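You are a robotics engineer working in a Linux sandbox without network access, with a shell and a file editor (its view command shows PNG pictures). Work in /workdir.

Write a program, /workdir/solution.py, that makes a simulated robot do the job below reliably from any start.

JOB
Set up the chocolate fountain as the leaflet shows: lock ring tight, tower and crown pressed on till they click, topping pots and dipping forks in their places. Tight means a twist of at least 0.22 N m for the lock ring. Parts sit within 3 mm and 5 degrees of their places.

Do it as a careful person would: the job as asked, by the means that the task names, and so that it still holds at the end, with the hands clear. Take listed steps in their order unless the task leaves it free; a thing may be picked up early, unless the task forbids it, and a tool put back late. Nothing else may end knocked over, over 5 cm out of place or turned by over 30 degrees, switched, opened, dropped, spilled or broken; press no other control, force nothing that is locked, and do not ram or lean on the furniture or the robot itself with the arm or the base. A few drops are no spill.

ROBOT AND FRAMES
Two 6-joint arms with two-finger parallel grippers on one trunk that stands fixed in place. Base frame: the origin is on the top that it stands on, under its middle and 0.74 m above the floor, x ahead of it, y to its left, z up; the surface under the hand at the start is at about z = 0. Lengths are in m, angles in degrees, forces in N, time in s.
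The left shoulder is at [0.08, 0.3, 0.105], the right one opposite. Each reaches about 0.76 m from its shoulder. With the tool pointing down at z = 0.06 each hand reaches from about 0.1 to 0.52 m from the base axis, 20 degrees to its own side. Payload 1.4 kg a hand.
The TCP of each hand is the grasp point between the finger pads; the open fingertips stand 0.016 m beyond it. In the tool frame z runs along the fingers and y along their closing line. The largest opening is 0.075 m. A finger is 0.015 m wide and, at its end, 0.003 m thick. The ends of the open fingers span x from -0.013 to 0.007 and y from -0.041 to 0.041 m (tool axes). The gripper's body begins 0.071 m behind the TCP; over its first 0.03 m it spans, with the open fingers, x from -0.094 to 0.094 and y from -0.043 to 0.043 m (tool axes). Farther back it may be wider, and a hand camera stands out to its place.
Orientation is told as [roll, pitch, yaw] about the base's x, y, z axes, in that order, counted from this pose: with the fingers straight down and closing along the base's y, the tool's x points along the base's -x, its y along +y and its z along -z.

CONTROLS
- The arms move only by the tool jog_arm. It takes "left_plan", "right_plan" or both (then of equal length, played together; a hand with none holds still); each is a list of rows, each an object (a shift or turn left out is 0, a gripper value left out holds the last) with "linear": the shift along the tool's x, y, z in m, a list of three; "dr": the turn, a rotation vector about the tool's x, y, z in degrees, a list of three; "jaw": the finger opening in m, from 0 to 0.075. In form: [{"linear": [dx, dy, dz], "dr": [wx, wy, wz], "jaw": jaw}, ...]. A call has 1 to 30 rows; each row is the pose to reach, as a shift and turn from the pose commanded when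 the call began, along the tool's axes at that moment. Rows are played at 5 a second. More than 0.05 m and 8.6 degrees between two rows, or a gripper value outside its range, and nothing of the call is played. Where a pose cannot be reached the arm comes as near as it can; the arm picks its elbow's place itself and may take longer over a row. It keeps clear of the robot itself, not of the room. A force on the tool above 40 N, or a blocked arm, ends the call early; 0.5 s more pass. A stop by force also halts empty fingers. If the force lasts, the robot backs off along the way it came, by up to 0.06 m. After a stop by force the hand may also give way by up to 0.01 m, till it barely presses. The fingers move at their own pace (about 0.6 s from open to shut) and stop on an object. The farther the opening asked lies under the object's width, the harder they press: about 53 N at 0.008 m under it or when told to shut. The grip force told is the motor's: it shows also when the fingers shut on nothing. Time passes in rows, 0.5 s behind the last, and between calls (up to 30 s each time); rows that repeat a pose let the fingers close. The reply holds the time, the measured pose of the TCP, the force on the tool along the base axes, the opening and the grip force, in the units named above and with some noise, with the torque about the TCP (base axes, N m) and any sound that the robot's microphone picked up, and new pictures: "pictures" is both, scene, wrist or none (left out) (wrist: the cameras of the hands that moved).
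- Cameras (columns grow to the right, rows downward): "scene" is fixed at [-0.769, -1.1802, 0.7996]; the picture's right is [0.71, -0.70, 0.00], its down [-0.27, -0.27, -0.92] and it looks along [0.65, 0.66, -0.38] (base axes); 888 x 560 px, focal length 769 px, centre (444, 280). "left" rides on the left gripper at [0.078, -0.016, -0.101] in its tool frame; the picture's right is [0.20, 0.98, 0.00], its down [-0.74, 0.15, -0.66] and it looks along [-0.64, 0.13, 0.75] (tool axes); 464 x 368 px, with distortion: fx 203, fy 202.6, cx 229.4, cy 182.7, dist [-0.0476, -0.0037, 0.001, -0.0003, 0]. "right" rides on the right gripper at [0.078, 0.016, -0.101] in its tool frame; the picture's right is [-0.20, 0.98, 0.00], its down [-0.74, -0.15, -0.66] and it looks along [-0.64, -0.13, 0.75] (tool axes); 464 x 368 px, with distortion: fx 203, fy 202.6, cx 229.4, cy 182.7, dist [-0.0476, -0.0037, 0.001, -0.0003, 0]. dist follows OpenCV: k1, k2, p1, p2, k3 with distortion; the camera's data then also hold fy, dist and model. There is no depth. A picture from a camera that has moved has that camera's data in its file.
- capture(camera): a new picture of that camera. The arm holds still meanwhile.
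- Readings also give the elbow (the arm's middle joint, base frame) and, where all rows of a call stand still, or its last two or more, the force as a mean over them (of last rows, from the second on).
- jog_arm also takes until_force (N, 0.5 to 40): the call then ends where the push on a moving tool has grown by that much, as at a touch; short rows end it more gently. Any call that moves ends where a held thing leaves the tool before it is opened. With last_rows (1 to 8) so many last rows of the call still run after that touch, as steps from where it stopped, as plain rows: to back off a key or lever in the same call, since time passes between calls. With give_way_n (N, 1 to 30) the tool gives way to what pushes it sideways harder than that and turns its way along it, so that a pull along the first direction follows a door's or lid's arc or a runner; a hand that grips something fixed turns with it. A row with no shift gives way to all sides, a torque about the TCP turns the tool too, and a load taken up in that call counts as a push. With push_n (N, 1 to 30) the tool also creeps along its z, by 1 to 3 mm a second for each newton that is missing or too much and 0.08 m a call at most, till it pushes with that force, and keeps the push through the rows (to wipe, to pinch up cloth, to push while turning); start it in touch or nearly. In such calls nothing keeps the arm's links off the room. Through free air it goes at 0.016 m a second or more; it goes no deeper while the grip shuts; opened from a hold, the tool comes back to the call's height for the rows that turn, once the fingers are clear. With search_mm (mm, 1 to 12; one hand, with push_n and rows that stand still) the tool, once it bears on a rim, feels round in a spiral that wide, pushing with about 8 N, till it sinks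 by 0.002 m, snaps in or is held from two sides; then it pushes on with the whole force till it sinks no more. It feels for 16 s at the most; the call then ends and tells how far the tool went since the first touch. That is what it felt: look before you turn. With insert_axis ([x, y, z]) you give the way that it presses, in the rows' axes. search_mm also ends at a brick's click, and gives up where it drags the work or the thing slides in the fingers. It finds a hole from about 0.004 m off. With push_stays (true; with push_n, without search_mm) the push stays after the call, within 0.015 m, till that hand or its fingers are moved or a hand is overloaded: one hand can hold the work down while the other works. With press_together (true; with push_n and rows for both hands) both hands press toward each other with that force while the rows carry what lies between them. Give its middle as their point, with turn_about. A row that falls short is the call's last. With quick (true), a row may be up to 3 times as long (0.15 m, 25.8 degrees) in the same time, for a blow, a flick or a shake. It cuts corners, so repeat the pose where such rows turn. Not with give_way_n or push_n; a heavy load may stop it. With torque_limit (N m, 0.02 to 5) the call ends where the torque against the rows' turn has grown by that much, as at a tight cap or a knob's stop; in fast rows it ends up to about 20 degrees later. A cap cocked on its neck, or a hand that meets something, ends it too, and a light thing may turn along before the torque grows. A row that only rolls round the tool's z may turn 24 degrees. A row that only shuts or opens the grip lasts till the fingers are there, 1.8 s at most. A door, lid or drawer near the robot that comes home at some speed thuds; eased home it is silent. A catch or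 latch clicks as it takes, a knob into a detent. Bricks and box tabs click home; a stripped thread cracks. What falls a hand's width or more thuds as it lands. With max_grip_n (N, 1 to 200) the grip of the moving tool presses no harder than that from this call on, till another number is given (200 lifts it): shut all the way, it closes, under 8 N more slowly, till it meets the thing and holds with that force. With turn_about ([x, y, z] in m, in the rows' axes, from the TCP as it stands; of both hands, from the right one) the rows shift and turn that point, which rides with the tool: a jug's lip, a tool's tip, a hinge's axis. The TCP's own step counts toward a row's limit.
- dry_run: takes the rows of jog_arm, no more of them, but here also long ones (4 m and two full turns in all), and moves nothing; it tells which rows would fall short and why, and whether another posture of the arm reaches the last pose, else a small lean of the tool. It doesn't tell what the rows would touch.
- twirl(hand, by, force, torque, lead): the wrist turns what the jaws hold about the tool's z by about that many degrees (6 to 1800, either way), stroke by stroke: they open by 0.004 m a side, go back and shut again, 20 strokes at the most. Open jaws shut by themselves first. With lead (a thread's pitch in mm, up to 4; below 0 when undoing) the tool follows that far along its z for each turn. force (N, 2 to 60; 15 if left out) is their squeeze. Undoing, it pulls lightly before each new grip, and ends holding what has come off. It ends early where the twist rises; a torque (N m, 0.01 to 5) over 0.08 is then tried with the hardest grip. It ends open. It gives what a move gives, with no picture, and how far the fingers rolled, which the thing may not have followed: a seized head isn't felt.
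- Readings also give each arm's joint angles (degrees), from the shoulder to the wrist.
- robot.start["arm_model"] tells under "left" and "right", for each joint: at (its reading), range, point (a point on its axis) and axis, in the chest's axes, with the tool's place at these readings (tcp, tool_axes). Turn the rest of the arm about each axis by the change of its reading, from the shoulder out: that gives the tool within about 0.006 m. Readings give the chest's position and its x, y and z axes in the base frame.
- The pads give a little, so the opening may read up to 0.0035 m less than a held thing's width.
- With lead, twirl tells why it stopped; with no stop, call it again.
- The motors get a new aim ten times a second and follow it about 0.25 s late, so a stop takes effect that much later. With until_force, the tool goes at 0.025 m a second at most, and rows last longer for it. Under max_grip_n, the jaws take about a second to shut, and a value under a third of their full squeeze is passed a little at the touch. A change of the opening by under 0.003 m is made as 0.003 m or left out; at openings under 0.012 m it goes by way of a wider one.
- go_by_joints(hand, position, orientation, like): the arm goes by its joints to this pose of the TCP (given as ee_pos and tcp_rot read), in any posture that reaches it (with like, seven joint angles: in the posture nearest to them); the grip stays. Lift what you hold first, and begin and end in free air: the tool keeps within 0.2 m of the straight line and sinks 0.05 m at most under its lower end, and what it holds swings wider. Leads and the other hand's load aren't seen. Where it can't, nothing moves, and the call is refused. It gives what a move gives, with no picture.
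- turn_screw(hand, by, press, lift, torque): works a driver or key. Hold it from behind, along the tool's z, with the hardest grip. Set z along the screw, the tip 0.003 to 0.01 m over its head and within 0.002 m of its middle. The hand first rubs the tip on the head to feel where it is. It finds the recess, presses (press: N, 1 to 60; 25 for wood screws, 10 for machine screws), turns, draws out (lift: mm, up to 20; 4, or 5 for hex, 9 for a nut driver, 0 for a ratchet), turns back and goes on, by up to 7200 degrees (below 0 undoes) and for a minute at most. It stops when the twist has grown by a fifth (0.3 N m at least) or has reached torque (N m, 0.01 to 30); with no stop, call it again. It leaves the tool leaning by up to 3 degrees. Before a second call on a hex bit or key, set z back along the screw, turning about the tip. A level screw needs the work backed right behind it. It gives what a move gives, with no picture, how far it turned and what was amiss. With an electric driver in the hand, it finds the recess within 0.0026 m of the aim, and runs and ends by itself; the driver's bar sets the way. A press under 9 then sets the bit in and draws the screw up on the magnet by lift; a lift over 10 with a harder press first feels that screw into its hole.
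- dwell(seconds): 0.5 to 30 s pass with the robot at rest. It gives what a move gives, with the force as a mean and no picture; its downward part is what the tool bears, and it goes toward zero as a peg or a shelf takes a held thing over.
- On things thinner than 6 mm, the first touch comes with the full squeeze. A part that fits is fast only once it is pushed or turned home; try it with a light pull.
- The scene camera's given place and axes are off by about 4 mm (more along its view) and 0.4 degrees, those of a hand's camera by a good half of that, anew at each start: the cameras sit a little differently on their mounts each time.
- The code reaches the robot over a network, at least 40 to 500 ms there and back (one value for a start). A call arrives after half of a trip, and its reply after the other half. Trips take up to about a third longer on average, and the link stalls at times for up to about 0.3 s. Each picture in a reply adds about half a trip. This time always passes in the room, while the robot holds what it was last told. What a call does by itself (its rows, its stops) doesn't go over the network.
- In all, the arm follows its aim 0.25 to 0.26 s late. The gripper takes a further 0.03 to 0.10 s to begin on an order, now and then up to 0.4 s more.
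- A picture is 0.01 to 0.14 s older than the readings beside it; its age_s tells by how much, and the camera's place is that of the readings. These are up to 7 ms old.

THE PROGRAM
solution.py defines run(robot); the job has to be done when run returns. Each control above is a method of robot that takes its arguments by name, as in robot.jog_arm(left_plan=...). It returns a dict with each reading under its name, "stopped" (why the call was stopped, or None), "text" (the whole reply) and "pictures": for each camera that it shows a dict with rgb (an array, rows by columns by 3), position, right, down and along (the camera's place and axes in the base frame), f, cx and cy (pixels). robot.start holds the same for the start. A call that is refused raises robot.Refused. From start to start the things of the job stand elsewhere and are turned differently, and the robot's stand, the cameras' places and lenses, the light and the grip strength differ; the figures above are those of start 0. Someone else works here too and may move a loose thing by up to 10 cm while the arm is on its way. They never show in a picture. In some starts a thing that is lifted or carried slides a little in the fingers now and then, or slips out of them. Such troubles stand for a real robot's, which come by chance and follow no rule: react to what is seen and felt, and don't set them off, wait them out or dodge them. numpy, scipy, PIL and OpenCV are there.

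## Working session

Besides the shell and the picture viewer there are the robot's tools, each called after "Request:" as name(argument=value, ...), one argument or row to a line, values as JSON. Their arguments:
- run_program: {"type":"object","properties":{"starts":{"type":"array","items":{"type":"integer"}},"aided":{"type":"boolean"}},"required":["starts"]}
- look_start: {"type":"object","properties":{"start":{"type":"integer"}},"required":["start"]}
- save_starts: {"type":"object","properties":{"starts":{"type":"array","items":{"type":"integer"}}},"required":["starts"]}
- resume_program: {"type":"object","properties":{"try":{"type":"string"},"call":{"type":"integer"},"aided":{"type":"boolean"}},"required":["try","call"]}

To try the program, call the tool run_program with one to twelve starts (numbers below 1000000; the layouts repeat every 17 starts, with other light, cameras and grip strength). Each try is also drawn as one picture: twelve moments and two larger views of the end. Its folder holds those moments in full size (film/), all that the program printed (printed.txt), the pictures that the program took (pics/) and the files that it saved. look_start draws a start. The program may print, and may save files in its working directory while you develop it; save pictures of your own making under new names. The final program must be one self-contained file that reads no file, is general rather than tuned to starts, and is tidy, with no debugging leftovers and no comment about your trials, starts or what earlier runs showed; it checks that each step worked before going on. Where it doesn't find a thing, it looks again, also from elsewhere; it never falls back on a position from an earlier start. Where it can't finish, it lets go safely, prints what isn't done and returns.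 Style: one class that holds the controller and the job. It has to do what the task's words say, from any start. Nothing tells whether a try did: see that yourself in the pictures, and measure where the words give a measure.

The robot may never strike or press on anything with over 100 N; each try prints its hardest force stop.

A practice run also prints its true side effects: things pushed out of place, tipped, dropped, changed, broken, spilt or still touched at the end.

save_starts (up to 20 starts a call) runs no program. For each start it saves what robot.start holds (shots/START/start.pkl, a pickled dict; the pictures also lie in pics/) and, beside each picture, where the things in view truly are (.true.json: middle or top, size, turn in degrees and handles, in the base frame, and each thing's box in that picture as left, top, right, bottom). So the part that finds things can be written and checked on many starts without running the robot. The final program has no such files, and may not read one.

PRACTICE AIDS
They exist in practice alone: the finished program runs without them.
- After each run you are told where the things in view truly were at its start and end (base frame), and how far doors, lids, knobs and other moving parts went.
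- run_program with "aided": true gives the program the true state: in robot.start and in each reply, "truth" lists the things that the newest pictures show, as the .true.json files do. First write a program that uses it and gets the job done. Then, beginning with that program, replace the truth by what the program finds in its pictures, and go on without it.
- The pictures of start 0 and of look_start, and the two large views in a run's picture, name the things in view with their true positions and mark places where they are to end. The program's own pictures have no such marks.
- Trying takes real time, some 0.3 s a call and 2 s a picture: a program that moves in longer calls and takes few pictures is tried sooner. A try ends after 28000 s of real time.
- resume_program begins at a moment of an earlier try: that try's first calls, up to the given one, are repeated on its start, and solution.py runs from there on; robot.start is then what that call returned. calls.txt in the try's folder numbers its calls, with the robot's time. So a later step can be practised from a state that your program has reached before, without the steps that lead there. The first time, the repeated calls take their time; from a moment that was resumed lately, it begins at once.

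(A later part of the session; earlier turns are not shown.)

```bash
cd /workdir; cat src/a_head.py src/b_shapes.py src/c_math.py src/d_init.py
```

```text
"""Sets up the chocolate fountain in the leaflet's order.

Lengths are in mm, angles in degrees and poses are 4 x 4 matrices. Every thing
has a shape model whose edges are fitted to the hand cameras' pictures. One
Kalman filter turns these fits into the things' poses and the arms' errors.
"""
from itertools import chain
from types import SimpleNamespace

import cv2
import numpy as np
from scipy.sparse.csgraph import dijkstra
from scipy.spatial.transform import Rotation

SIDE = {'left': 1, 'right': -1}
OTHER = {'left': 'right', 'right': 'left'}
UPPER_ARM, FOREARM, ELBOW_BEND, WRIST = 264.0, 252.24, 13.76, 74.0
TCP = (44.0, 0.0, 166.4)
JOINT_LOW = np.array([-148, -88, 26, -88, 2, -118])
JOINT_HIGH = np.array([173, 118, 175, 88, 178, 118])
GIVE = np.array([0.75, 0.78, 0.75, 2, 4, 6])  # degrees per N m
MAST = ((50, 0, 0), (-120, 0, 550))
OPEN = 75.0
BOARD = 8.0
BOARD_HALF = (170, 430)
PEG = (65, -135, 0)  # where the auger stands on the board
FAR = 75
EASY = 11
LIFT = 45.0
PITCH = 2.0
TIGHT = 0.5
PARKED = np.array([-15, -35, 85, 70, 90, 0.0])

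# An arm's errors in the filter: joint offsets, sag of four joints per N m, the
# foot's pose, the camera's pose, and what is left over at the present posture.
OFFSETS, SAG, FOOT, MOUNT, REST = (slice(0, 6), slice(6, 10), slice(10, 16),
                                   slice(16, 22), slice(22, 28))
ARM_MEAN = np.r_[np.zeros(6), 0.05, 0.1, 0.35, 1.0, np.zeros(18)]
ARM_SPREAD = np.r_[0.7, 1, 1, 3, 3, 3, 0.06, 0.12, 0.3, 0.5, 6, 4, 3, 0.5, 0.7, 0.3,
                   2, 2, 2, 0.3, 0.3, 0.3, 0.6, 0.6, 0.6, 0.15, 0.15, 0.15]
SCALE_SPREAD = 0.6  # per cent, of how large a thing looks

# A finger in slices along the tool's z: z, least x, thickness.
FINGER = ((16, -7, 3), (8, -13, 4.5), (0, -20, 6), (-10, -31, 8.5), (-20, -42, 12),
          (-33, -60, 17), (-45, -100, 22), (-58, -100, 25), (-70, -48, 25))
FINGER_EDGE = 6.0

# Round bodies are closed (radius, height) outlines: up the outside, down the inside.
HOUSING = [(0, 9), (67.6, 9), (60.2, 64.9), (56.4, 69.2), (7.06, 69.2), (7.06, 87), (2.9, 87),
           (2.9, 100), (0.8, 103), (0, 103)]
SEAT = [(29, 9), (29, 15.8), (25.9, 15.8), (25.9, 9)]
HOLE = [(11.3, 44.6), (11.3, 44.9), (5.7, 44.9), (5.7, 44.6)]
BASIN = [(8.7, 0), (59, 0), (65.6, 2), (70.3, 5.8), (73.3, 11.3), (77.8, 28.8), (81.6, 29.6), (81.6, 30),
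         (76.3, 30), (71, 11.5), (68.5, 7), (64.5, 4.2), (59, 3.2), (8.7, 3.2)]
RING = [(8.5, 0), (23.5, 0), (23.5, 13), (12.6, 13), (13.1, 17), (11.6, 22), (8.5, 22)]
AUGER = [(0, 0), (6.3, 0), (6.3, 13.5), (4.5, 13.5), (4.5, 106), (6.3, 106), (6.3, 121), (4, 124), (0, 124)]
TOWER = [(14.2, 0), (23, 0), (23, 34.8), (20.5, 34.8), (20.5, 64.9), (18, 64.9), (18, 94.8), (15.5, 94.8),
         (15.5, 120), (13.2, 120)]
LARGE = [(58, 0), (57.2, 5.5), (53.8, 10), (48.3, 13.9), (39, 17.1), (23.7, 18.8), (23.7, 29),
         (20.9, 29), (20.9, 17)]
MEDIUM = [(47, 0), (46, 5.8), (43.6, 9.3), (39.6, 12.5), (33, 15.5), (21.1, 16.7), (21.1, 27),
          (18.4, 27), (18.4, 15)]
SMALL = [(36, 0), (35.3, 5.4), (33.7, 8.4), (30.3, 11.7), (26.1, 13.2), (18.6, 14.5), (18.6, 25),
         (15.9, 25), (15.9, 13)]
CROWN = [(16.2, 0), (18.6, 0), (18.6, 11.5), (25, 20.8), (24.7, 21), (16.4, 11.4), (12.1, 11.4),
         (12.1, 8), (16.2, 8)]
POT = [(0, 0), (22.9, 0), (23.5, 32), (21.3, 32), (21.3, 24.5), (0, 24.5)]
FORK = [(0, 0), (1.6, 0), (1.6, 64), (3.8, 64), (5.9, 69.7), (6, 101.7), (3.9, 105), (0, 105)]

SEATS = {'white pot': (-124.3, 34.5), 'pink pot': (-124.3, -34.5)}
HOLES = {'yellow fork': (125.4, 40), 'teal fork': (125.4, 0), 'red fork': (125.4, -40)}
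SOUGHT = ['basin', 'auger', 'large tier', 'medium tier', 'small tier', 'lock ring', 'pink pot', *HOLES,
          'tower', 'crown', 'white pot']
STACKED = ['large tier', 'medium tier', 'small tier', 'crown']
# Things that can lie on their sides: the lean of the axis, and the height of its middle.
LYING = {'tower': (94.8, 20.9), 'auger': (90, 12.2), **dict.fromkeys(HOLES, (86.4, 4.9))}
SHAPES = {
    'base': dict(outline=HOUSING, colour='pink',
                 extras=[(SEAT, at) for at in SEATS.values()] + [(HOLE, at) for at in HOLES.values()],
                 boxes=[((-160, -72, 0), (160, 72, 9), 20), ((108.4, -58, 9), (142.4, 58, 44.6), 0)]),
    'basin': dict(outline=BASIN, colour='pale'),
    'lock ring': dict(outline=RING, colour='dark'),
    'auger': dict(outline=AUGER, colour='pale', helix=(12.05, 15, 106, 17.6)),
    'tower': dict(outline=TOWER, colour='pale'),
    'large tier': dict(outline=LARGE, colour='pale'),
    'medium tier': dict(outline=MEDIUM, colour='pale'),
    'small tier': dict(outline=SMALL, colour='pale'),
    'crown': dict(outline=CROWN, colour='pale'),
    'white pot': dict(outline=POT, colour='pale'),
    'pink pot': dict(outline=POT, colour='pink'),
    'yellow fork': dict(outline=FORK, colour='yellow'),
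    'teal fork': dict(outline=FORK, colour='teal'),
    'red fork': dict(outline=FORK, colour='red'),
}


def twist(v):
    """Poses from rows of a shift and a rotation vector."""
    v = np.asarray(v, float)
    pose = shift(v[..., 0], v[..., 1], v[..., 2])
    turns = Rotation.from_rotvec(v[..., 3:].reshape(-1, 3), degrees=True)
    pose[..., :3, :3] = turns.as_matrix().reshape(v.shape[:-1] + (3, 3))
    return pose


def untwist(pose):
    turns = Rotation.from_matrix(pose[..., :3, :3].reshape(-1, 3, 3)).as_rotvec(degrees=True)
    return np.concatenate([pose[..., :3, 3], turns.reshape(pose.shape[:-2] + (3,))], -1)


def shift(x, y, z):
    pose = np.tile(np.eye(4), np.broadcast(x, y, z).shape + (1, 1))
    pose[..., 0, 3], pose[..., 1, 3], pose[..., 2, 3] = x, y, z
    return pose


def turn(axis, angle):
    i, j = {'x': (1, 2), 'y': (2, 0), 'z': (0, 1)}[axis]
    pose = np.tile(np.eye(4), np.shape(angle) + (1, 1))
    pose[..., i, i] = pose[..., j, j] = cos(angle)
    pose[..., j, i], pose[..., i, j] = sin(angle), -sin(angle)
    return pose


def inverse(pose):
    back = pose.copy()
    back[..., :3, :3] = np.swapaxes(pose[..., :3, :3], -1, -2)
    back[..., :3, 3] = -np.einsum('...ji,...j->...i', pose[..., :3, :3], pose[..., :3, 3])
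    return back


def carry(pose, points):
    """Rows of points, moved by one pose or by each of many."""
    return points @ np.swapaxes(pose[..., :3, :3], -1, -2) + pose[..., None, :3, 3]


def lean(pose):
    """The angle between a pose's z and the vertical."""
    return np.degrees(np.arccos(np.clip(pose[..., 2, 2], -1, 1)))


def sin(angle):
    return np.sin(np.radians(angle))


def cos(angle):
    return np.cos(np.radians(angle))


def atan(y, x):
    return np.degrees(np.arctan2(y, x))


def norm(v):
    return np.sqrt(np.einsum('...i,...i', v, v))


def to_segment(points, a, b):
    a, along = np.asarray(a, float), np.subtract(b, a)
    share = np.clip((points - a) @ along / (along @ along), 0, 1)
    return norm(points - a - share[..., None] * along)



def up(height, pose):
    return shift(0, 0, height) @ pose


def nudge(pose, by):
    """Poses shifted along the room's axes and turned about them."""
    origin = shift(pose[..., 0, 3], pose[..., 1, 3], pose[..., 2, 3])
    return origin @ twist(by) @ inverse(origin) @ pose


def respin(pose, like):
    """A pose turned about its own z to come nearest to another."""
    between = inverse(pose) @ like
    return pose @ turn('z', atan(between[..., 1, 0] - between[..., 0, 1], between[..., 0, 0] + between[..., 1, 1]))


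def weave(table, pivot=0.0):
    """The poses over its place and the pushes, row by row, of a thing that tilts about a point on its axis."""
    aside, height, tilt, push = (np.interp(np.arange(table[0][-1] + 1), table[0], row) for row in table[1:])
    return shift(aside, 0, height + pivot) @ turn('y', tilt) @ shift(0, 0, -pivot), push


def pinch(height, tilt, depth=10):
    """A tool's pose in a round thing's frame: its axis passes the fingers `depth` beyond the TCP.

    A positive tilt lowers the camera's side.
    """
    return shift(0, 0, height) @ turn('y', 180 - tilt) @ shift(0, 0, -depth)


def grips(width, opening, poses):
    return [SimpleNamespace(width=width, opening=opening, pose=pose, cost=cost) for pose, cost in poses]


# The ways to take each thing, with what speaks against each.
PRESSING = {
    'tower': grips(31, 56, [(pinch(105, tilt), tilt / 20) for tilt in (25, 35, 45)]),
    'crown': grips(49, 70, [(pinch(18, tilt, 6), abs(tilt - 25) / 10) for tilt in (15, 25, 35)]),
}
GRIPS = {
    'basin': grips(6, 32, [(shift(0, 76.5 * side, 24) @ turn('x', -15 * side) @ pinch(0, tilt, 4), tilt / 10)
                           for side in (-1, 1) for tilt in (0, 15, 30)]),
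    'lock ring': grips(46.8, 68, [(pinch(8.5, 0), 0), (pinch(10, 15), 4)]),
    'auger': grips(12.8, 36, [(pinch(116, tilt), abs(tilt - 30) / 10) for tilt in (20, 30, 40, 50)])
    + grips(12.8, 36, [(pinch(114, tilt, 9), 4) for tilt in (-40, -25, 60, 70, 80)]),
    'tower': PRESSING['tower']
    + [grip for height, width in ((20, 46), (50, 41), (80, 36), (107, 31))
       for grip in grips(width, width + 22, [(pinch(height, tilt, 6), abs(tilt - 45) / 15 + abs(height - 75) / 20)
                                             for tilt in (-110, -95, -75, -60, 55, 65, 75, 85, 95, 110, 125)])],
    'large tier': grips(47.2, 68, [(pinch(27, tilt), abs(tilt - 40) / 10) for tilt in (0, 20, 30, 40, 50)]),
    'medium tier': grips(42.2, 64, [(pinch(25, tilt), abs(tilt - 30) / 10) for tilt in (0, 20, 30, 40)]),
    'small tier': grips(37.4, 60, [(pinch(23, tilt), abs(tilt - 30) / 10) for tilt in (0, 20, 30, 40)]),
    'crown': PRESSING['crown'] + grips(49, 70, [(pinch(18, 0, 6), 3)]),
    **dict.fromkeys(SEATS, grips(47, 66, [(pinch(23, tilt, 8), abs(tilt) / 15) for tilt in (-15, 0, 15, 30, 40)])),
    **dict.fromkeys(HOLES, grips(12, 30, [(pinch(88, tilt, 6), abs(tilt) / 15) for tilt in (-20, 0, 15, 30, 45, 60)])
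                    + grips(12, 30, [(pinch(82, tilt, 12), 6) for tilt in (-60, 65, 80)])),
}


def berth(at, clear, gates, end=0):
    """Where a thing goes, and heights above that: where it's free to go sideways, where it's
    lined up just over each narrow part, and where it's let go."""
    return SimpleNamespace(at=at, clear=clear, gates=gates, end=end)


# The places on the base, in the leaflet's order. A tier slides its last way by itself.
PLACES = {
    'basin': berth((0, 0, 70), 43, (21,)),
    'lock ring': berth((0, 0, 73), 40, (18,), 6),
    'auger': berth((0, 0, 88), 25, (19,)),
    'tower': berth((0, 0, 87), 133, (111, 12)),
    'large tier': berth((0, 0, 105), 116, (64, 33), 33),
    'medium tier': berth((0, 0, 137), 84, (59, 33), 33),
    'small tier': berth((0, 0, 169), 52, (31,), 20),
    'crown': berth((0, 0, 199.3), 22, (12,)),
    **{name: berth((*at, 10), 20, (11, 2), 2) for name, at in SEATS.items()},
    **{name: berth((*at, 12.4), 46, (37,)) for name, at in HOLES.items()},
}
# Where to try a narrow part: how far aside, and at what angle to the camera's line of sight.
TRIALS = [(0, 0), (1.6, 0), (1.6, 180), (1.6, 90), (1.6, 270), (3.2, 0), (3.2, 180),
          (2.8, 55), (2.8, 235), (2.8, 125), (2.8, 305)]
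# Ways into a narrow part: at some rows, the shift aside, the height, the tilt to that side and the push.
HOOKING = ((0, 1, 4, 11, 14, 21, 24), (2.5, 2.5, 2.5, -4, -4, -1, 0), (31, 31, 24.5, 23.5, 22, 19, 19),
           (14, 14, 14, 14, 14, 0, 0), (0, 0, 0, 0, 1.5, 2.5, 2.5))
PROPPING = ((0, 7, 12, 15, 17), (0, 0, 6, 6, 6), (26, 7, 5, 0, 0), (0, 0, 1.2, 1.2, 1.2), (0, 0, 0, 1, 1))
MOUTH = 13.0  # how far up in the small tier its bore begins


class Fountain:
    """The controller and the job."""

    def __init__(self, robot):
        self.robot = robot
        self.reading = dict(robot.start)
        self.random = np.random.default_rng(0)
        self.model = {name: self.build(**shape) for name, shape in SHAPES.items()}
        self.aim = {hand: self.read_pose(hand) for hand in SIDE}
        self.mount = {hand: inverse(self.aim[hand]) @ self.told_camera(robot.start['pictures'][hand])
                      for hand in SIDE}
        self.jaw = dict.fromkeys(SIDE, OPEN)
        self.lag = {hand: np.zeros(6) for hand in SIDE}
        self.give = {hand: np.zeros(6) for hand in SIDE}
        self.anchor, self.bearer, self.last_seen, self.hold = {}, {}, {}, {}
        self.board, self.board_doubt = np.array([345.0, 30, 0]), 50.0
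        self.wood = dict.fromkeys(SIDE, np.float32([0.21, -0.32]))
        self.sounds, self.detour, self.witness, self.taken_from = '', False, None, None
        self.slot, size = {}, 0
        for name in [*SIDE, *SHAPES]:
            count = len(ARM_MEAN) if name in SIDE else 6
            self.slot[name], size = np.arange(size, size + count), size + count
        self.scale = {name: size + index for index, name in enumerate(SHAPES)}
        self.state = np.zeros(size + len(SHAPES))
        self.spread = np.diag(np.r_[np.zeros(size + 1), np.full(len(SHAPES) - 1, SCALE_SPREAD ** 2)])
        self.posture = {hand: self.joints(hand) for hand in SIDE}
        for hand in SIDE:
            self.state[self.slot[hand]] = ARM_MEAN
            self.reset(self.slot[hand], np.diag(ARM_SPREAD ** 2))

    # ---- Kinematics ----

    def read_pose(self, hand):
        """The tool's pose as the motors tell it."""
        roll, pitch, yaw = self.reading[hand + '_tcp_rot']
        place = 1000 * np.array(self.reading[hand + '_ee_pos'])
        return shift(*place) @ turn('z', yaw) @ turn('y', pitch) @ turn('x', roll) @ turn('y', 180)

    def opening(self, hand):
        return 1000 * self.reading[hand + '_finger_gap']

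    def joints(self, hand):
        return self.told_joints(hand, self.read_pose(hand))

    @staticmethod
    def chain(hand, q, foot=np.eye(4)):
        """The frames of the shoulder, the elbow, the two wrist joints and the tool."""
        side = SIDE[hand]
        q = np.moveaxis(np.asarray(q, float), -1, 0)
        shoulder = shift(60, 300 * side, 105) @ foot @ turn('z', -side * q[0]) @ shift(20, 0, 0)
        elbow = shoulder @ turn('y', q[1]) @ shift(0, 0, UPPER_ARM)
        wrist = elbow @ turn('y', q[2] - ELBOW_BEND) @ shift(0, 0, FOREARM)
        swivel = wrist @ turn('y', q[3] + ELBOW_BEND) @ shift(0, 0, WRIST)
        tool = swivel @ turn('x', side * (90 - q[4])) @ turn('z', -side * q[5]) @ shift(*TCP)
        return shoulder, elbow, wrist, swivel, tool

    @staticmethod
    def told_joints(hand, tool):
        """The joint angles at which the motors would tell these tool poses."""
        side = SIDE[hand]
        x, y, z = np.moveaxis((tool @ shift(*np.negative(TCP)))[..., :3, 3] - (60, 300 * side, 105), -1, 0)
        heading = atan(y, x)
        local = turn('z', -heading) @ tool
        pitch = atan(local[..., 0, 2], local[..., 2, 2]) % 360
        swivel = np.degrees(np.arcsin(np.clip(local[..., 1, 2], -1, 1)))
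        out, up = np.hypot(x, y) - 20 - WRIST * sin(pitch), z - WRIST * cos(pitch)
        bend = (out ** 2 + up ** 2 - UPPER_ARM ** 2 - FOREARM ** 2) / (2 * UPPER_ARM * FOREARM)
        bend = np.degrees(np.arccos(np.clip(bend, -1, 1)))
        shoulder = atan(out, up) - atan(FOREARM * sin(bend), UPPER_ARM + FOREARM * cos(bend))
        elbow = bend + ELBOW_BEND
        return np.stack([-side * heading, shoulder, elbow, pitch - shoulder - elbow, 90 + side * swivel,
                         -side * atan(local[..., 1, 0], local[..., 1, 1])], -1)

    def links(self, hand, q, state=None):
        """Where the arm's frames truly are at these readings."""
        errors = (self.state if state is None else state)[..., self.slot[hand]]
        q = np.asarray(q, float)
        pitch = q[..., 1:4].sum(-1)
        wrist = (0.98 + 0.6 * sin(q[..., 4])) * sin(pitch)
        elbow = wrist + 4.57 * sin(q[..., 1] + q[..., 2] - ELBOW_BEND)
        loads = np.stack([elbow + 7.9 * sin(q[..., 1]), elbow, wrist, 0.6 * cos(pitch) * -cos(q[..., 4])], -1)
        true = q + errors[..., OFFSETS]
        true[..., 1:5] += errors[..., SAG] * loads
        *frames, tool = self.chain(hand, true, twist(errors[..., FOOT]))
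        return (*frames, tool @ twist(errors[..., REST]))

    def solve(self, hand, tool):
        """The readings at which the tool truly has these poses."""
        q = self.told_joints(hand, tool)
        for _ in range(3):
            q = self.told_joints(hand, self.chain(hand, q)[-1] @ inverse(self.links(hand, q)[-1]) @ tool)
        return q

    def joint_room(self, hand, q):
        """How far the joints are from their limits, both as read and truly, and the wrist from above the foot."""
        offsets = self.state[self.slot[hand]][OFFSETS]
        room = np.minimum(q + np.minimum(offsets, 0) - JOINT_LOW, JOINT_HIGH - q - np.maximum(offsets, 0)).min(-1)
        out = sin(np.cumsum(q[..., 1:4], -1) - (0, ELBOW_BEND, 0)) @ (UPPER_ARM, FOREARM, WRIST)
        return np.minimum(room, out / 4)

    # ---- Shape models ----

    @staticmethod
    def build(outline, colour, extras=(), boxes=(), helix=None):
        """A thing's edges, its surfaces and its distance fields."""
        curves, normals, cones, sides, fields = [], [], [], [], []
        for body, (x, y) in [(outline, (0, 0)), *extras]:
            corners = np.array(body, float)
            steps = np.roll(corners, -1, 0) - corners
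            ways = steps / norm(steps)[:, None]
            for (r, z), (dr, dz), way, before in zip(corners, steps, ways, np.roll(ways, 1, 0)):
                if r > 2:
                    around = np.linspace(0, 360, int(6.3 * r))
                    curves.append(np.c_[x + r * cos(around), y + r * sin(around), z + 0 * around])
                    faces = np.array([way, before if way @ before > cos(38) else -way])
                    normals.append(carry(turn('z', around[1:]), np.c_[faces[:, 1], (0, 0), -faces[:, 0]]))
                if r + dr / 2 > 0:
                    cones.append((x, y, r, z, dr, dz or 0.01))
                if dz > 1.5:
                    shares = np.arange(1, np.hypot(dr, dz) - 0.5) / np.hypot(dr, dz)
                    sides += [(x, y, r + dr * s, z + dz * s, dr / dz) for s in shares]
            solid = np.zeros((2 * int(corners[:, 1].max() + 2 * FAR), 2 * int(corners[:, 0].max() + FAR)), np.uint8)
            cv2.fillPoly(solid, [np.int32(np.round(2 * (corners + (0, FAR))))], 1)
            if body is outline:
                z, r = np.argwhere(solid).T / 2 - [[FAR], [0]]
                picks = np.searchsorted(np.cumsum(r), np.linspace(0, r.sum(), 42)[1:-1])
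                around = 137.5 * np.arange(40)
                spots = np.c_[r[picks] * cos(around), r[picks] * sin(around), z[picks]]
            if helix:
                solid[2 * (FAR + helix[1]):2 * (FAR + helix[2]), :int(2 * helix[0])] = 1
            fields.append(((x, y), cv2.distanceTransform(1 - solid, cv2.DIST_L2, 5) / 2 - 3.0 * solid))
        for (x0, y0, z0), (x1, y1, z1), trim in boxes:
            lines = [((x0 + trim, y, z1), (x1 - trim, y, z1)) for y in (y0, y1)]
            lines += [((x, y0 + trim, z1), (x, y1 - trim, z1)) for x in (x0, x1)]
            lines += [((x, y, z0), (x, y, z1)) for x in (x0, x1) for y in (y0, y1) if not trim]
            curves += [np.linspace(a, b, int(norm(np.subtract(b, a)) / 2)) for a, b in lines]
        if helix:
            r, low, high, pitch = helix
            z = np.arange(low, high, pitch / 6.3 / r)
            curves.append(np.c_[r * cos(360 * z / pitch), r * sin(360 * z / pitch), z])
        points = np.vstack([(c[1:] + c[:-1]) / 2 for c in curves])
        tangents = np.vstack([np.diff(c, axis=0) for c in curves])
        normals = np.vstack(normals)
        normals = np.vstack([normals, np.zeros((len(points) - len(normals), 2, 3))])
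        radius, height = np.max(outline, 0)
        middle = np.array([0, 0, height / 2])
        return SimpleNamespace(points=points, tangents=tangents / norm(tangents)[:, None], normals=normals,
                               cones=np.array(cones),
                               sides=np.array(sides), boxes=[box[:2] for box in boxes], fields=fields,
                               radius=radius, height=height, middle=middle,
                               extent=norm(points - middle).max() + 5, colour=colour, spots=spots,
                               helix=helix)

    def gap(self, name, points):
        """The distance of points in a thing's frame from that thing, exact up to FAR."""
        model, gaps = self.model[name], []
        for (x, y), field in model.fields:
            row = np.clip(2 * (points[:, 2] + FAR) + 0.5, 0, field.shape[0] - 1)
            column = np.clip(2 * np.hypot(points[:, 0] - x, points[:, 1] - y) + 0.5, 0, field.shape[1] - 1)
            gaps.append(field[row.astype(int), column.astype(int)])
        gaps += [norm(points - np.clip(points, low, high)) for low, high in model.boxes]
        return np.min(gaps, 0)

    def hides(self, name, points, eye):
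        """Which points the thing hides from the eye, all in the thing's frame."""
        model = self.model[name]
        length = norm(eye - points)
        ray = (eye - points) / length[:, None]
        x, y, r, z, dr, dz = model.cones.T
        px, py, pz = points[:, :1] - x, points[:, 1:2] - y, points[:, 2:] - z
        wide, widening = r + pz * dr / dz, ray[:, 2:] * dr / dz
        a = ray[:, :1] ** 2 + ray[:, 1:2] ** 2 - widening ** 2 + 1e-12
        b = px * ray[:, :1] + py * ray[:, 1:2] - wide * widening
        square = b * b - a * (px * px + py * py - wide * wide)
        hidden = np.zeros(len(points), bool)
        for sign in (-1, 1):
            far = (sign * np.sqrt(np.maximum(square, 0)) - b) / a
            share = (pz + far * ray[:, 2:]) / dz
            hidden |= ((square > 0) & (far > 1.5) & (far < length[:, None]) & (share > 0) & (share < 1)).any(1)
        for low, high in model.boxes:
            one, other = (np.add(low, 0.4) - points) / (ray + 1e-9), (np.add(high, -0.4) - points) / (ray + 1e-9)
            enters, leaves = np.minimum(one, other).max(1), np.maximum(one, other).min(1)
            hidden |= (enters < leaves) & (leaves > 0) & (enters < length)
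        if model.helix:
            r, low, high, pitch = model.helix
            path = points[:, None] + np.linspace(1.5, 45, 30)[:, None] * ray[:, None]
            phase = np.floor(path[..., 2] / pitch - np.unwrap(np.arctan2(path[..., 1], path[..., 0])) / (2 * np.pi))
            within = (norm(path[..., :2]) < r) & (path[..., 2] > low) & (path[..., 2] < high)
            hidden |= (within[:, 1:] & (np.diff(phase) != 0)).any(1)
        return hidden

    def edges(self, name, seen, camera=None):
        """Points and tangents of the edges that show when the thing is at `seen` before a camera.

        Given the camera's pose, edges behind other things are left out too.
        """
        model = self.model[name]
        eye = inverse(seen)[:3, 3]
        stride = max(1, round(norm(eye - model.middle) / 160))
        x, y, r, z, slope = model.sides[::stride].T
        grazing = (r + slope * (eye[2] - z)) / (np.hypot(eye[0] - x, eye[1] - y) + 1e-9)
        facing = (model.normals[::stride] * (eye - model.points[::stride])[:, None]).sum(-1)
        rim = facing.prod(1) <= 0
        points, tangents = [model.points[::stride][rim]], [model.tangents[::stride][rim]]
        for sign in (-1, 1):
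            at = atan(eye[1] - y, eye[0] - x) + sign * np.degrees(np.arccos(np.clip(grazing, -1, 1)))
            points.append(np.c_[x + r * cos(at), y + r * sin(at), z][abs(grazing) < 0.98])
            tangents.append(np.c_[slope * cos(at), slope * sin(at), np.ones(len(z))][abs(grazing) < 0.98])
        points, tangents = np.vstack(points), np.vstack(tangents)
        shows = np.flatnonzero(~self.hides(name, points, eye))
        local = carry(seen, points[shows])
        cells = np.floor(80 * local[:, :2] / np.maximum(local[:, 2:], 1)) @ (1, 100000)
        shows = shows[np.sort(np.unique(cells, return_index=True)[1])]
        points, tangents = points[shows], tangents[shows]
        for other in self.anchor if camera is not None else ():
            into = inverse(self.pose(other)) @ camera
            near = to_segment(self.model[other].middle, into[:3, 3], carry(into @ seen, model.middle[None])[0])
            if other != name and near < model.extent + self.model[other].extent:
                shows = ~self.hides(other, carry(into @ seen, points), into[:3, 3])
                points, tangents = points[shows], tangents[shows]
        return points, tangents
```

```bash
cd /workdir; cat src/e_vision.py src/f_motion.py
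```

```text
    # ---- Pictures ----

    @staticmethod
    def told_camera(picture):
        pose = shift(*(1000 * np.array(picture['position'])))
        axes = np.column_stack([picture['right'], picture['down'], picture['along']])
        pose[:3, :3] = Rotation.from_matrix(axes).as_matrix()
        return pose

    @staticmethod
    def project(view, points):
        """The pixels of points in the camera's frame."""
        lens = view.lens
        depth = np.maximum(points[..., 2], 1.0)
        x, y = points[..., 0] / depth, points[..., 1] / depth
        k1, k2, p1, p2, k3 = lens['dist']
        square = np.minimum(x * x + y * y, 3.0)
        scale = 1 + square * (k1 + square * (k2 + square * k3))
        return np.stack([lens['f'] * (x * scale + 2 * p1 * x * y + p2 * (square + 2 * x * x)) + lens['cx'],
                         lens['fy'] * (y * scale + 2 * p2 * x * y + p1 * (square + 2 * y * y)) + lens['cy']], -1)

    @staticmethod
    def pick_pixels(image, pixels, *layer):
        """An image's values at these pixels; outside it, those at its border."""
        columns = np.clip(pixels[..., 0] + 0.5, 0, image.shape[1] - 1).astype(int)
        rows = np.clip(pixels[..., 1] + 0.5, 0, image.shape[0] - 1).astype(int)
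        return image[(rows, columns, *layer)]

    def uncovered(self, view, tool, gap):
        """The part of a picture that a hand at this pose before the camera doesn't cover."""
        covered = np.ones(view.lens['rgb'].shape[:2], np.uint8)
        covered[3:-3, 3:-3] = 0
        pieces = [[(x, side * y, z) for z, back, thick in pair for x in (back, FINGER_EDGE)
                   for y in (gap / 2, gap / 2 + thick)] for pair in zip(FINGER, FINGER[1:]) for side in (-1, 1)]
        pieces.append([(x, y, z) for x in (-94, 8) for y in (-45, 45) for z in (-62, -160)])
        for piece in pieces:
            pixels = self.project(view, carry(tool, np.array(piece, float)))
            cv2.fillConvexPoly(covered, cv2.convexHull(np.int32(pixels)), 1)
        return cv2.dilate(covered, np.ones((7, 7), np.uint8)) == 0

    def look(self, hand):
        """Takes a picture with a hand's camera."""
        picture = self.robot.capture(camera=hand)['pictures'][hand]
        view = SimpleNamespace(hand=hand, q=self.joints(hand), lens=picture, maps={},
                               mount=inverse(self.read_pose(hand)) @ self.told_camera(picture),
                               image=cv2.GaussianBlur(picture['rgb'].astype(np.float32), (0, 0), 0.7))
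        view.free = self.uncovered(view, inverse(view.mount), self.opening(hand))
        if hand == self.witness:
            other = OTHER[hand]
            view.free &= self.uncovered(view, inverse(self.camera(view)) @ self.pose(other), self.opening(other))
        self.loosen(hand, np.exp(-norm(view.q - self.posture[hand]) / 25))
        self.posture[hand] = view.q
        return view

    def camera(self, view, state=None):
        state = self.state if state is None else state
        error = twist(state[..., self.slot[view.hand][MOUNT]])
        return self.links(view.hand, view.q, state)[-1] @ view.mount @ error

    @staticmethod
    def edge_map(view, blur):
        """How clearly, in per cent, an edge of each of eight directions passes near each pixel."""
        if blur not in view.maps:
            across, down = cv2.Sobel(view.image, -1, 1, 0) / 8, cv2.Sobel(view.image, -1, 0, 1) / 8
            layers = []
            for angle in np.arange(8) * 22.5:
                strength = norm(across * cos(angle) + down * sin(angle))
                strength = np.maximum(strength - 1.5 * norm(down * cos(angle) - across * sin(angle)) - 1, 0)
                strength = np.float32(view.free * strength / (strength + 4))
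                near = cv2.GaussianBlur(cv2.dilate(strength, np.ones((2 * blur - 1,) * 2)), (0, 0), 0.6 * blur)
                layers.append(np.int8(np.round(100 * (near - 0.7 * cv2.blur(near, (31, 31)))) * view.free))
            view.maps[blur] = np.stack(layers, -1)
        return view.maps[blur]

    @staticmethod
    def hues(rgb):
        """How much more red and how much more blue than green there is, as logarithms."""
        return np.log((rgb[..., ::2] + 4) / (rgb[..., 1:2] + 4))

    def colour_map(self, view, colour):
        """How well each pixel fits a colour, from 0 to 1; the board's wood serves as the reference."""
        if colour not in view.maps:
            red, blue = np.moveaxis(self.hues(view.image) - self.wood[view.hand], -1, 0)
            light = np.log((view.image[..., 1] + 4) / np.median(view.image[view.free, 1] + 4))
            ramp = lambda value, no, yes: np.clip((value - no) / (yes - no), 0, 1)
            fits = {'wood': lambda: ramp(np.hypot(red, blue), 0.2, 0.1),
                    'pink': lambda: ramp(red, 0.0, 0.15) * ramp(blue, 0.12, 0.24),
                    'red': lambda: ramp(red, 0.4, 0.65),
                    'teal': lambda: ramp(red, -0.35, -0.55),
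                    'yellow': lambda: ramp(blue, -0.3, -0.55) * ramp(red, 0.35, 0.2),
                    'pale': lambda: ramp(blue - red, 0.06, 0.16) * ramp(abs(red + 0.12), 0.25, 0.15),
                    'dark': lambda: ramp(light, -0.4, -0.7)}
            view.maps[colour] = np.float16(fits[colour]() * view.free)
        return view.maps[colour]

    def tint(self, view, name, seen):
        """The share of a thing's body that has its colour in the picture."""
        model = self.model[name]
        pixels = self.project(view, carry(seen, model.spots))
        fits = self.pick_pixels(self.colour_map(view, model.colour), pixels).sum(-1, dtype=float)
        return fits / (self.pick_pixels(view.free, pixels).sum(-1) + 2)

    def score(self, view, name, seen, guesses, blur, camera=None):
        """How well the picture bears out each of many poses before the camera, all near `seen`."""
        points, tangents = self.edges(name, seen, camera)
        stride = max(1, len(points) // 120)
        points, tangents = points[::stride], tangents[::stride]
        pixels = self.project(view, carry(guesses, points))
        along = self.project(view, carry(seen, points + 0.1 * tangents)) - self.project(view, carry(seen, points))
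        direction = np.round(atan(along[:, 0], -along[:, 1]) / 22.5).astype(int) % 8
        found = self.pick_pixels(self.edge_map(view, blur), pixels, direction)
        return found.sum(-1, dtype=float) / 100 / (len(points) + 5) + 0.15 * self.tint(view, name, guesses)

    def match(self, view, seen, points, tangents, reach):
        """Seeks each edge point in the picture, across the edge and up to `reach` pixels away."""
        pixels = self.project(view, carry(seen, points))
        shows = self.pick_pixels(view.free, pixels)
        points, pixels = points[shows], pixels[shows]
        if not len(points):
            return points, pixels, np.zeros(0), np.zeros(0, bool)
        along = self.project(view, carry(seen, points + 0.1 * tangents[shows])) - pixels
        along /= norm(along)[:, None] + 1e-9
        across = np.c_[-along[:, 1], along[:, 0]]
        steps = np.arange(-reach - 1, reach + 1.01, 0.5)
        lines = [np.float32(pixels[:, None] + steps[:, None] * across[:, None] + k * along[:, None])
                 for k in (-1, 0, 1)]
        lines = np.array([cv2.remap(view.image, line, None, cv2.INTER_LINEAR) for line in lines])
        profile = lines.mean(0)
        rise = norm(profile[:, 2:] - profile[:, :-2])
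        aslant = norm(lines[2] - lines[0])[:, 2:-2] / 2
        peak = (rise[:, 1:-1] >= rise[:, 2:]) & (rise[:, 1:-1] > rise[:, :-2]) & (rise[:, 1:-1] > 2 * aslant)
        merit = peak * np.sqrt(rise[:, 1:-1]) * np.exp(-0.5 * (steps[2:-2] / (0.6 * reach)) ** 2)
        rows, best = np.arange(len(points)), merit.argmax(1) + 1
        before, top, after = (rise[rows, best + k] for k in (-1, 0, 1))
        offset = steps[best + 1] + 0.25 * (before - after) / np.minimum(before - 2 * top + after, -1e-6)
        found = (merit.max(1) > 0) & (top > 2.5)
        return points, across, np.where(found, offset, 0), found

    def refine(self, view, name, seen, expected, doubt, camera=None, reaches=(4, 3, 2, 1.5, 1.5)):
        """Fits a thing's edges to the picture, starting at `seen` and drawn toward `expected`."""
        pull = np.linalg.inv(doubt + 1e-6 * np.eye(6))
        nudges = twist(np.vstack([np.zeros(6), 0.01 * np.eye(6)]))
        for reach in reaches:
            points, across, offset, found = self.match(view, seen, *self.edges(name, seen, camera), reach)
            pixels = self.project(view, carry(seen @ nudges, points))
            slopes = ((pixels[1:] - pixels[0]) * across).sum(-1).T / 0.01
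            strayed, step = untwist(inverse(expected) @ seen), np.zeros(6)
            for _ in range(3):
                weights = found / (1 + ((offset - slopes @ step) / (0.3 * reach)) ** 2) / 0.7 ** 2
                knows = slopes.T @ (slopes * weights[:, None])
                step = np.linalg.solve(knows + pull, slopes.T @ (weights * offset) - pull @ strayed)
            seen = seen @ twist(step)
        left = offset - slopes @ step
        hits = (found & (abs(left) < 0.7)).sum()
        strayed = untwist(inverse(expected) @ seen)
        return SimpleNamespace(seen=seen, knows=knows, urge=slopes.T @ (weights * left), hits=hits,
                               count=len(points), share=hits / (len(points) + 3), surprise=strayed @ pull @ strayed)

    # ---- The filter ----

    def reset(self, indices, doubt):
        self.spread[indices] = self.spread[:, indices] = 0
        self.spread[np.ix_(indices, indices)] = doubt

    def loosen(self, hand, kept):
        """Keeps only a share of the arm's left-over error, as after a change of posture."""
        rest = self.slot[hand][REST]
        self.state[rest] *= kept
        self.spread[rest] *= kept
        self.spread[:, rest] *= kept
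        self.spread[rest, rest] += (1 - kept ** 2) * ARM_SPREAD[REST] ** 2

    def held(self, hand):
        return next((name for name in self.anchor if self.bearer[name] == hand), None)

    def pose(self, name, state=None):
        """The pose in the room of a thing or a tool."""
        state = self.state if state is None else state
        if name in SIDE:
            return self.links(name, self.joints(name), state)[-1]
        pose = self.anchor[name] @ twist(state[..., self.slot[name]])
        return self.pose(self.bearer[name], state) @ pose if self.bearer[name] else pose

    def middle(self, name):
        return carry(self.pose(name), self.model[name].middle[None])[0]

    def suppose(self, name, pose, spread, bearer=None):
        """Starts a thing's estimate anew, on the board, on the base or in a hand."""
        self.anchor[name] = inverse(self.pose(bearer)) @ pose if bearer else pose
        self.bearer[name] = bearer
        self.state[self.slot[name]] = 0
        self.reset(self.slot[name], 0)
        self.unsettle(name, spread)

    def unsettle(self, name, spread):
        """Widens the doubt about a thing: along and about the room's axes, or the tool's if it's held."""
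        frame = self.pose(self.bearer[name]) @ shift(0, 0, 10) if self.bearer[name] in SIDE else shift(*self.middle(name))
        frame = inverse(self.pose(name)) @ frame
        slopes = untwist(frame @ twist(0.001 * np.diag(spread)) @ inverse(frame)) / 0.001
        self.spread[np.ix_(self.slot[name], self.slot[name])] += slopes.T @ slopes

    def predict(self, view, name, state):
        """A thing's pose before the camera, and how that changes with the state."""
        used = np.concatenate([self.slot[key] for key in {view.hand, name, self.bearer[name] or name}])
        used = np.append(used, self.scale[name])
        states = np.tile(state, (len(used) + 1, 1))
        states[np.arange(len(used)) + 1, used] += 0.001
        seen = inverse(self.camera(view, states)) @ self.pose(name, states)
        seen[:, :3, 3] *= 1 + states[:, self.scale[name], None] / 100
        slopes = np.zeros((6, len(state)))
        slopes[:, used] = untwist(inverse(seen[0]) @ seen[1:]).T / 0.001
        return seen[0], slopes

    def locate(self, view, name):
        """The best fit of a thing within the doubt that the filter has of it."""
        expected, slopes = self.predict(view, name, self.state)
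        doubt = slopes @ self.spread @ slopes.T + 1e-6 * np.eye(6)
        camera = self.camera(view)
        points = self.edges(name, expected, camera)[0]
        pixels = self.project(view, carry(expected, points))
        if self.pick_pixels(view.free, pixels).sum() < 12:
            return None
        root = np.linalg.cholesky(doubt)
        draws = self.random.normal(size=(1500, 6))
        wander = np.median(norm(self.project(view, carry(expected @ twist(draws[:40] @ root.T), points)) - pixels))
        starts = [expected]
        if wander > 1.5:
            for blur, scatter in ((3, 0), (2, 3.0), (1, 1.5)):
                if scatter:
                    draws = np.repeat(draws[:25], 30, 0) + self.random.normal(size=(750, 6)) * min(scatter / wander, 0.7)
                else:
                    draws *= 1.4
                merit = self.score(view, name, expected, expected @ twist(draws @ root.T), blur, camera)
                draws = draws[np.argsort(0.002 * norm(draws) ** 2 - merit)]
            starts += list(expected @ twist(draws[[0, 3, 12]] @ root.T))
        fits = [self.refine(view, name, start, expected, doubt, camera) for start in starts]
        return max(fits, key=lambda fit: fit.share - 0.003 * fit.surprise)

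    def absorb(self, view, name, fit):
        """Updates the filter with a fit."""
        soften = np.eye(6) + fit.knows @ np.diag([0.2, 0.2, 0.2, 0.15, 0.15, 0.15]) ** 2
        knows, urge = np.linalg.solve(soften, fit.knows), np.linalg.solve(soften, fit.urge)
        state = self.state
        for _ in range(3):
            seen, slopes = self.predict(view, name, state)
            before = untwist(inverse(fit.seen) @ seen) + slopes @ (self.state - state)
            gain = self.spread @ slopes.T @ np.linalg.inv(np.eye(6) + knows @ slopes @ self.spread @ slopes.T)
            state = self.state + gain @ (urge - knows @ before)
        self.state = state
        self.spread -= gain @ knows @ slopes @ self.spread
        self.spread = (self.spread + self.spread.T) / 2

    def observe(self, view, name, least=0.43):
        """Measures a thing in a picture; tells whether it was there, or None if its place doesn't show."""
        fit = self.locate(view, name)
        there = fit and bool(fit.share - fit.surprise / 150 >= least and fit.surprise < 35)
        if there:
            self.absorb(view, name, fit)
        return there
    # ---- Clearance and paths ----

    @staticmethod
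    def finger_balls(gap):
        balls = []
        for z, back, thick in FINGER[:-1]:
            r = thick / 2
            balls += [(x, side * (gap / 2 + r), min(z, FINGER[0][0] - r), r) for side in (-1, 1)
                      for x in np.linspace(back + r, FINGER_EDGE - r, 3 + (z < -5) + 2 * (z < -40))]
        return np.array(balls)

    def hand_balls(self, hand, gap):
        """The hand as balls (x, y, z, radius) in the tool's frame; the camera's is the last."""
        lens = self.mount[hand] @ shift(0, 0, -14)
        body = [(x, y, -74, 13) for x in np.linspace(-82, -6, 5) for y in np.linspace(-32, 32, 4)]
        body += [(-84, 0, -96, 17)] + [(-44, 0, z, 31) for z in (-100, -125, -150, -175)]
        body += [(*p, 7) for p in np.linspace((-5, 0, -123), lens[:3, 3], 6)[:-1]] + [(*lens[:3, 3], 18)]
        return np.vstack([self.finger_balls(gap), body])

    @staticmethod
    def arm_balls(frames):
        """The upper arm, the forearm and the wrist's motors as centres and radii."""
        shoulder, elbow, wrist = (frame[..., None, :3, 3] for frame in frames[:3])
        shares = np.linspace(0, 1, 7)[:, None]
        motor = carry(frames[3], np.array([(-42.0, 0, 0), (-65, 0, 0)]))
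        centres = np.concatenate([shoulder + shares * (elbow - shoulder), elbow + shares * (wrist - elbow), motor], -2)
        return centres, np.r_[np.full(14, 42.0), 37, 37]

    def fixed_gap(self, points):
        """The distance from the leaflet behind the board, the cloths at its ends and the forks' holder."""
        x, y, z = np.moveaxis(points - self.board, -1, 0)
        leaflet = np.maximum((192 - x) * cos(30) + z * sin(30), np.maximum(abs(y) - 215, z - 270))
        right_cloth = np.maximum(np.maximum(y + 440, z - 120), x - 110)
        left_cloth = np.maximum(np.maximum(455 - y, z - 55), x - 120)
        holder = np.maximum(np.maximum(abs(x - 137) - 20, abs(y + 360) - 60), z - 38)
        peg = np.maximum(np.hypot(x - PEG[0], y - PEG[1]) - 3, z - 23)
        return np.min([leaflet, right_cloth, left_cloth, holder, peg], 0) - self.board_doubt

    def things_gap(self, points, names):
        flat = points.reshape(-1, 3)
        gaps = np.full(len(flat), float(FAR))
        for name in names:
            model, pose = self.model[name], self.pose(name)
            near = np.flatnonzero(norm(flat - carry(pose, model.middle[None])) < model.extent + FAR)
            gaps[near] = np.minimum(gaps[near], self.gap(name, carry(inverse(pose), flat[near])))
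        return gaps.reshape(points.shape[:-1])

    def sight(self, eyes, point, but):
        """How far the lines from these eyes to a point pass from all things but one."""
        rays = point + (eyes - point) * np.linspace(0.15, 0.9, 10)[:, None, None]
        return self.things_gap(rays, [name for name in self.anchor if name != but]).min(0)

    def clearance(self, hand, q, *args, **options):
        return self.clearances(hand, q, *args, **options).min(1)

    def clearances(self, hand, q, opening=None, load=None, beside=None):
        """For each row of joints: the room over the table, from fixtures, things and the robot, and of the joints.

        `load` holds the points of a carried thing in the tool's frame. With the `opening` of
        a grip, the fingers' ends are meant to come close to things. The other arm is where
        it stands now, or at the joints `beside`.
        """
        frames = self.links(hand, q)
        balls = self.hand_balls(hand, opening or self.opening(hand))
        if load is not None:
            balls = np.vstack([np.c_[load, np.zeros(len(load))], balls])
        arm, arm_radii = self.arm_balls(frames)
        centres = np.concatenate([arm[:, 7:], carry(frames[-1], balls[:, :3])], 1)
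        radii = np.r_[arm_radii[7:], balls[:, 3]]
        other = OTHER[hand]
        names = [name for name in self.anchor if name != self.held(hand)]
        unseen = max([BOARD + self.model[name].height for name in SHAPES if name not in self.anchor] + [48])
        height = centres[..., 2] - (BOARD if opening else unseen)
        gaps = np.array([height, self.fixed_gap(centres), self.things_gap(centres, names)]) - radii
        if opening:
            tips, fingers = balls[:, 2] >= 0, balls[:, 2] > -62
            gaps[..., -len(balls):] = gaps[..., -len(balls):] * (1 + fingers + tips) + 12 * tips

        robot = to_segment(centres, *MAST) - 55
        for side in SIDE.values():
            robot = np.minimum(robot, to_segment(centres, (60, 300 * side, 0), (60, 300 * side, 100)) - 80)
        shoulder, along = arm[:, :1], arm[:, 6:7] - arm[:, :1]
        share = np.clip(((centres[:, 7:] - shoulder) * along).sum(-1) / UPPER_ARM ** 2, 0, 1)
        robot[:, 7:] = np.minimum(robot[:, 7:], norm(centres[:, 7:] - shoulder - share[..., None] * along) - 62)
        far = self.links(other, self.joints(other) if beside is None else beside)
        spine = [frame[:3, 3] for frame in far] + [carry(far[3], np.array([[-65.0, 0, 0]]))[0]]
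        spine += list(carry(far[4], np.array([(-44.0, 0, -65), self.mount[other][:3, 3]])))
        for a, b, width in ((0, 1, 70), (1, 2, 70), (2, 6, 65), (3, 5, 60), (6, 4, 80), (6, 7, 45)):
            robot = np.minimum(robot, to_segment(centres, spine[a], spine[b]) - width)
        return np.c_[gaps.min(2).T, 4 * (robot - radii).min(1), 10 * (self.joint_room(hand, q) - 1)]

    def load(self, hand):
        """Points all over the thing that a hand holds, in the tool's frame."""
        name = self.held(hand)
        if name is None:
            return None
        model = self.model[name]
        points = np.vstack([model.points[::max(1, len(model.points) // 50)], model.sides[::8, [2, 1, 3]]])
        return carry(inverse(self.pose(hand)) @ self.pose(name), points)

    def route(self, hand, goal, boldness):
        """Joint waypoints to the goal through free air, keeping a carried thing about as upright as it is."""
        start, load, name = self.joints(hand), self.load(hand), self.held(hand)
        ends, margins = np.array([start, goal]), 14 - boldness * np.array([12, 2, 2, 0, 0])
        spare = self.clearances(hand, ends, load=load) - 1.5
        in_hand = inverse(self.pose(hand)) @ self.pose(name) if name else np.eye(4)
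        tipping = lean(self.links(hand, ends)[-1] @ in_hand).max() + 12 + 2 * boldness if name else 180

        def passable(q):
            need = np.minimum(spare + norm(q[:, None] - ends)[..., None] * (0.2, 0.7, 0.7, 0.5, 0.5), margins).min(1)
            clear = (self.clearances(hand, q, load=load) >= need).all(1)
            return clear & (lean(self.links(hand, q)[-1] @ in_hand) <= tipping)

        def free(a, b):
            return passable(np.linspace(a, b, int(abs(b - a).max() / 1.5) + 2)).all()

        if free(start, goal):
            return [goal]
        shares = self.random.choice([0, 0, 1, 1, 0.25, 0.5, 0.75], size=(4000, 1))
        noise = self.random.normal(size=(4000, 6)) * self.random.uniform(0.1, 1.3 + 0.6 * boldness, (4000, 1))
        nodes = start + shares * (goal - start) + noise * (15, 15, 15, 15, 15, 25)
        if tipping < 45:
            carried = self.links(hand, nodes)[-1] @ in_hand
            upright = shift(*carried[:, :3, 3].T) @ turn('z', atan(carried[:, 1, 0], carried[:, 0, 0]))
            nodes = self.solve(hand, upright @ inverse(in_hand))
        nodes = nodes[self.joint_room(hand, nodes) > 1][:1000]
        nodes = np.vstack([ends, nodes[passable(nodes)][:70]])
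        cost = np.triu(norm((nodes[:, None] - nodes) * (1, 1, 1, 0.6, 0.6, 0.4)) ** 1.2 + 10, 1)
        for a in range(len(nodes)):
            cost[a, a:] *= passable((nodes[a] + nodes[a:]) / 2)
        cost, checked = cost + cost.T, set()
        while len(checked) < 250:
            total, previous = dijkstra(cost, indices=1, return_predecessors=True)
            if np.isinf(total[0]):
                break
            path = [0]
            while path[-1] != 1:
                path.append(previous[path[-1]])
            for a, b in zip(path, path[1:]):
                if (a, b) not in checked:
                    checked.add((a, b))
                    if not free(nodes[a], nodes[b]):
                        cost[a, b] = cost[b, a] = 0
                        break
            else:
                return list(nodes[path[1:]])
        return None

    # ---- Moving ----

    def take_reply(self, reply):
        self.reading.update({key: value for key, value in reply.items() if key.startswith(tuple(SIDE))})
        self.sounds += str(reply.get('heard', ''))

    def play(self, hand, poses, jaw=None, **options):
        """Commands poses in the motors' terms; tells whether all of them were played."""
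        if jaw is not None:
            self.jaw[hand] = float(np.clip(jaw, 0, OPEN))
        path = [self.aim[hand]]
        for pose in poses:
            step = untwist(inverse(path[-1]) @ pose)
            count = 1 + int(max(norm(step[:3]) / 48, norm(step[3:]) / 8.3))
            path += list(path[-1] @ twist(np.linspace(0, step, count + 1)[1:]))
        for first in range(1, len(path), 30):
            part = np.array(path[first:first + 30])
            rows = [{'linear': (step[:3] / 1000).tolist(), 'dr': step[3:].tolist(), 'jaw': self.jaw[hand] / 1000}
                    for step in untwist(inverse(self.aim[hand]) @ part)]
            reply = self.robot.jog_arm(**{hand + '_plan': rows}, **options)
            self.take_reply(reply)
            self.aim[hand] = part[-1]
            if reply['stopped'] or any('out of reach' in key for key in reply):
                self.aim[hand] = self.read_pose(hand)
                self.lag[hand], self.give[hand] = np.zeros((2, 6))
                return False
        return True

    def follow(self, hand, waypoints, pace=40.0, **options):
        """Plays a path of joint waypoints, easing in and out."""
        corners = [self.told_joints(hand, self.aim[hand]), *waypoints]
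        poses = self.chain(hand, np.vstack([np.linspace(a, b, 150) for a, b in zip(corners, corners[1:])]))[-1]
        steps = untwist(inverse(poses[:-1]) @ poses[1:])
        rows = np.r_[0, np.cumsum(np.maximum(norm(steps[:, :3]) / pace, norm(steps[:, 3:]) / 7))]
        strides = np.arange(int(rows[-1]) + 3)
        strides = np.cumsum(np.minimum(np.minimum(strides, strides[::-1]) + 1, 3) / 3)
        chosen = np.minimum(np.searchsorted(rows, strides / strides[-1] * rows[-1]), len(poses) - 1)
        return self.play(hand, [*poses[chosen], poses[-1]], **options)

    def travel(self, hand, goal):
        """Goes to these joints through free air; tells whether it got there."""
        for boldness in range(4):
            waypoints = self.route(hand, goal, boldness)
            if waypoints:
                self.lag[hand], self.give[hand] = np.zeros((2, 6))
                return self.follow(hand, waypoints, 30.0 if self.held(hand) else 40.0)
        return False

    def aimed(self, hand):
        """The true pose that the tool is being drawn to."""
        return self.links(hand, self.told_joints(hand, nudge(self.aim[hand], -self.lag[hand])) - self.give[hand])[-1]

    def trace(self, hand, tools, push=0.0, **options):
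        """Takes the tool through true poses, one a row, while it bears straight down with `push` newtons."""
        q = self.solve(hand, np.array(tools))
        heights = self.chain(hand, q[:, None] + np.vstack([np.zeros(6), 0.01 * np.eye(6)]))[-1][..., 2, 3]
        levers = np.degrees(heights[:, 1:] - heights[:, :1]) / 10
        give = -GIVE * levers * np.reshape(push, (-1, 1))
        self.give[hand] = give[-1]
        return self.play(hand, nudge(self.chain(hand, q + give)[-1], self.lag[hand]), **options)

    def glide(self, hand, tool, pace=12.0, **options):
        """Takes the tool straight to a true pose."""
        start = self.aimed(hand)
        step = untwist(inverse(start) @ tool)
        shares = np.linspace(0, 1, 2 + int(max(norm(step[:3]) / pace, norm(step[3:]) / 4)))[1:, None]
        return self.trace(hand, start @ twist(shares * step), **options)

    def settle(self, hand, tool, within=0.8):
        """Glides in free air and makes up for the joints' lag; tells whether the tool got near."""
        for _ in range(3):
            if not self.glide(hand, tool):
                return False
            miss = norm(self.pose(hand)[:3, 3] - tool[:3, 3])
            aim, read = self.aim[hand], self.read_pose(hand)
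            lag = np.r_[aim[:3, 3] - read[:3, 3], untwist(aim @ inverse(read))[3:]]
            self.lag[hand] += 0.8 * (lag - self.lag[hand])
            if miss < within:
                break
        return miss < within + 3

    def grip(self, hand, opening, **options):
        """Moves the fingers alone."""
        self.play(hand, [self.aim[hand]] * 3, opening, **options)

    def viewpoints(self, hand, target, distances, slants=(0, 55), count=3000):
        """Joint rows from which the camera has the target in the clear part of its picture."""
        uniform = lambda low, high: self.random.uniform(low, high, count)
        cameras = (shift(*target) @ turn('z', uniform(0, 360)) @ turn('y', 180 + uniform(*slants))
                   @ shift(0, 0, -uniform(*distances)) @ turn('z', uniform(0, 360))
                   @ turn('y', uniform(-15, 15)) @ turn('x', uniform(-26, -16)))
        q = self.solve(hand, cameras @ inverse(self.mount[hand]))
        q = q[self.joint_room(hand, q) > 4]
        return q[self.clearance(hand, q, load=self.load(hand)) > 22] if len(q) else q
```

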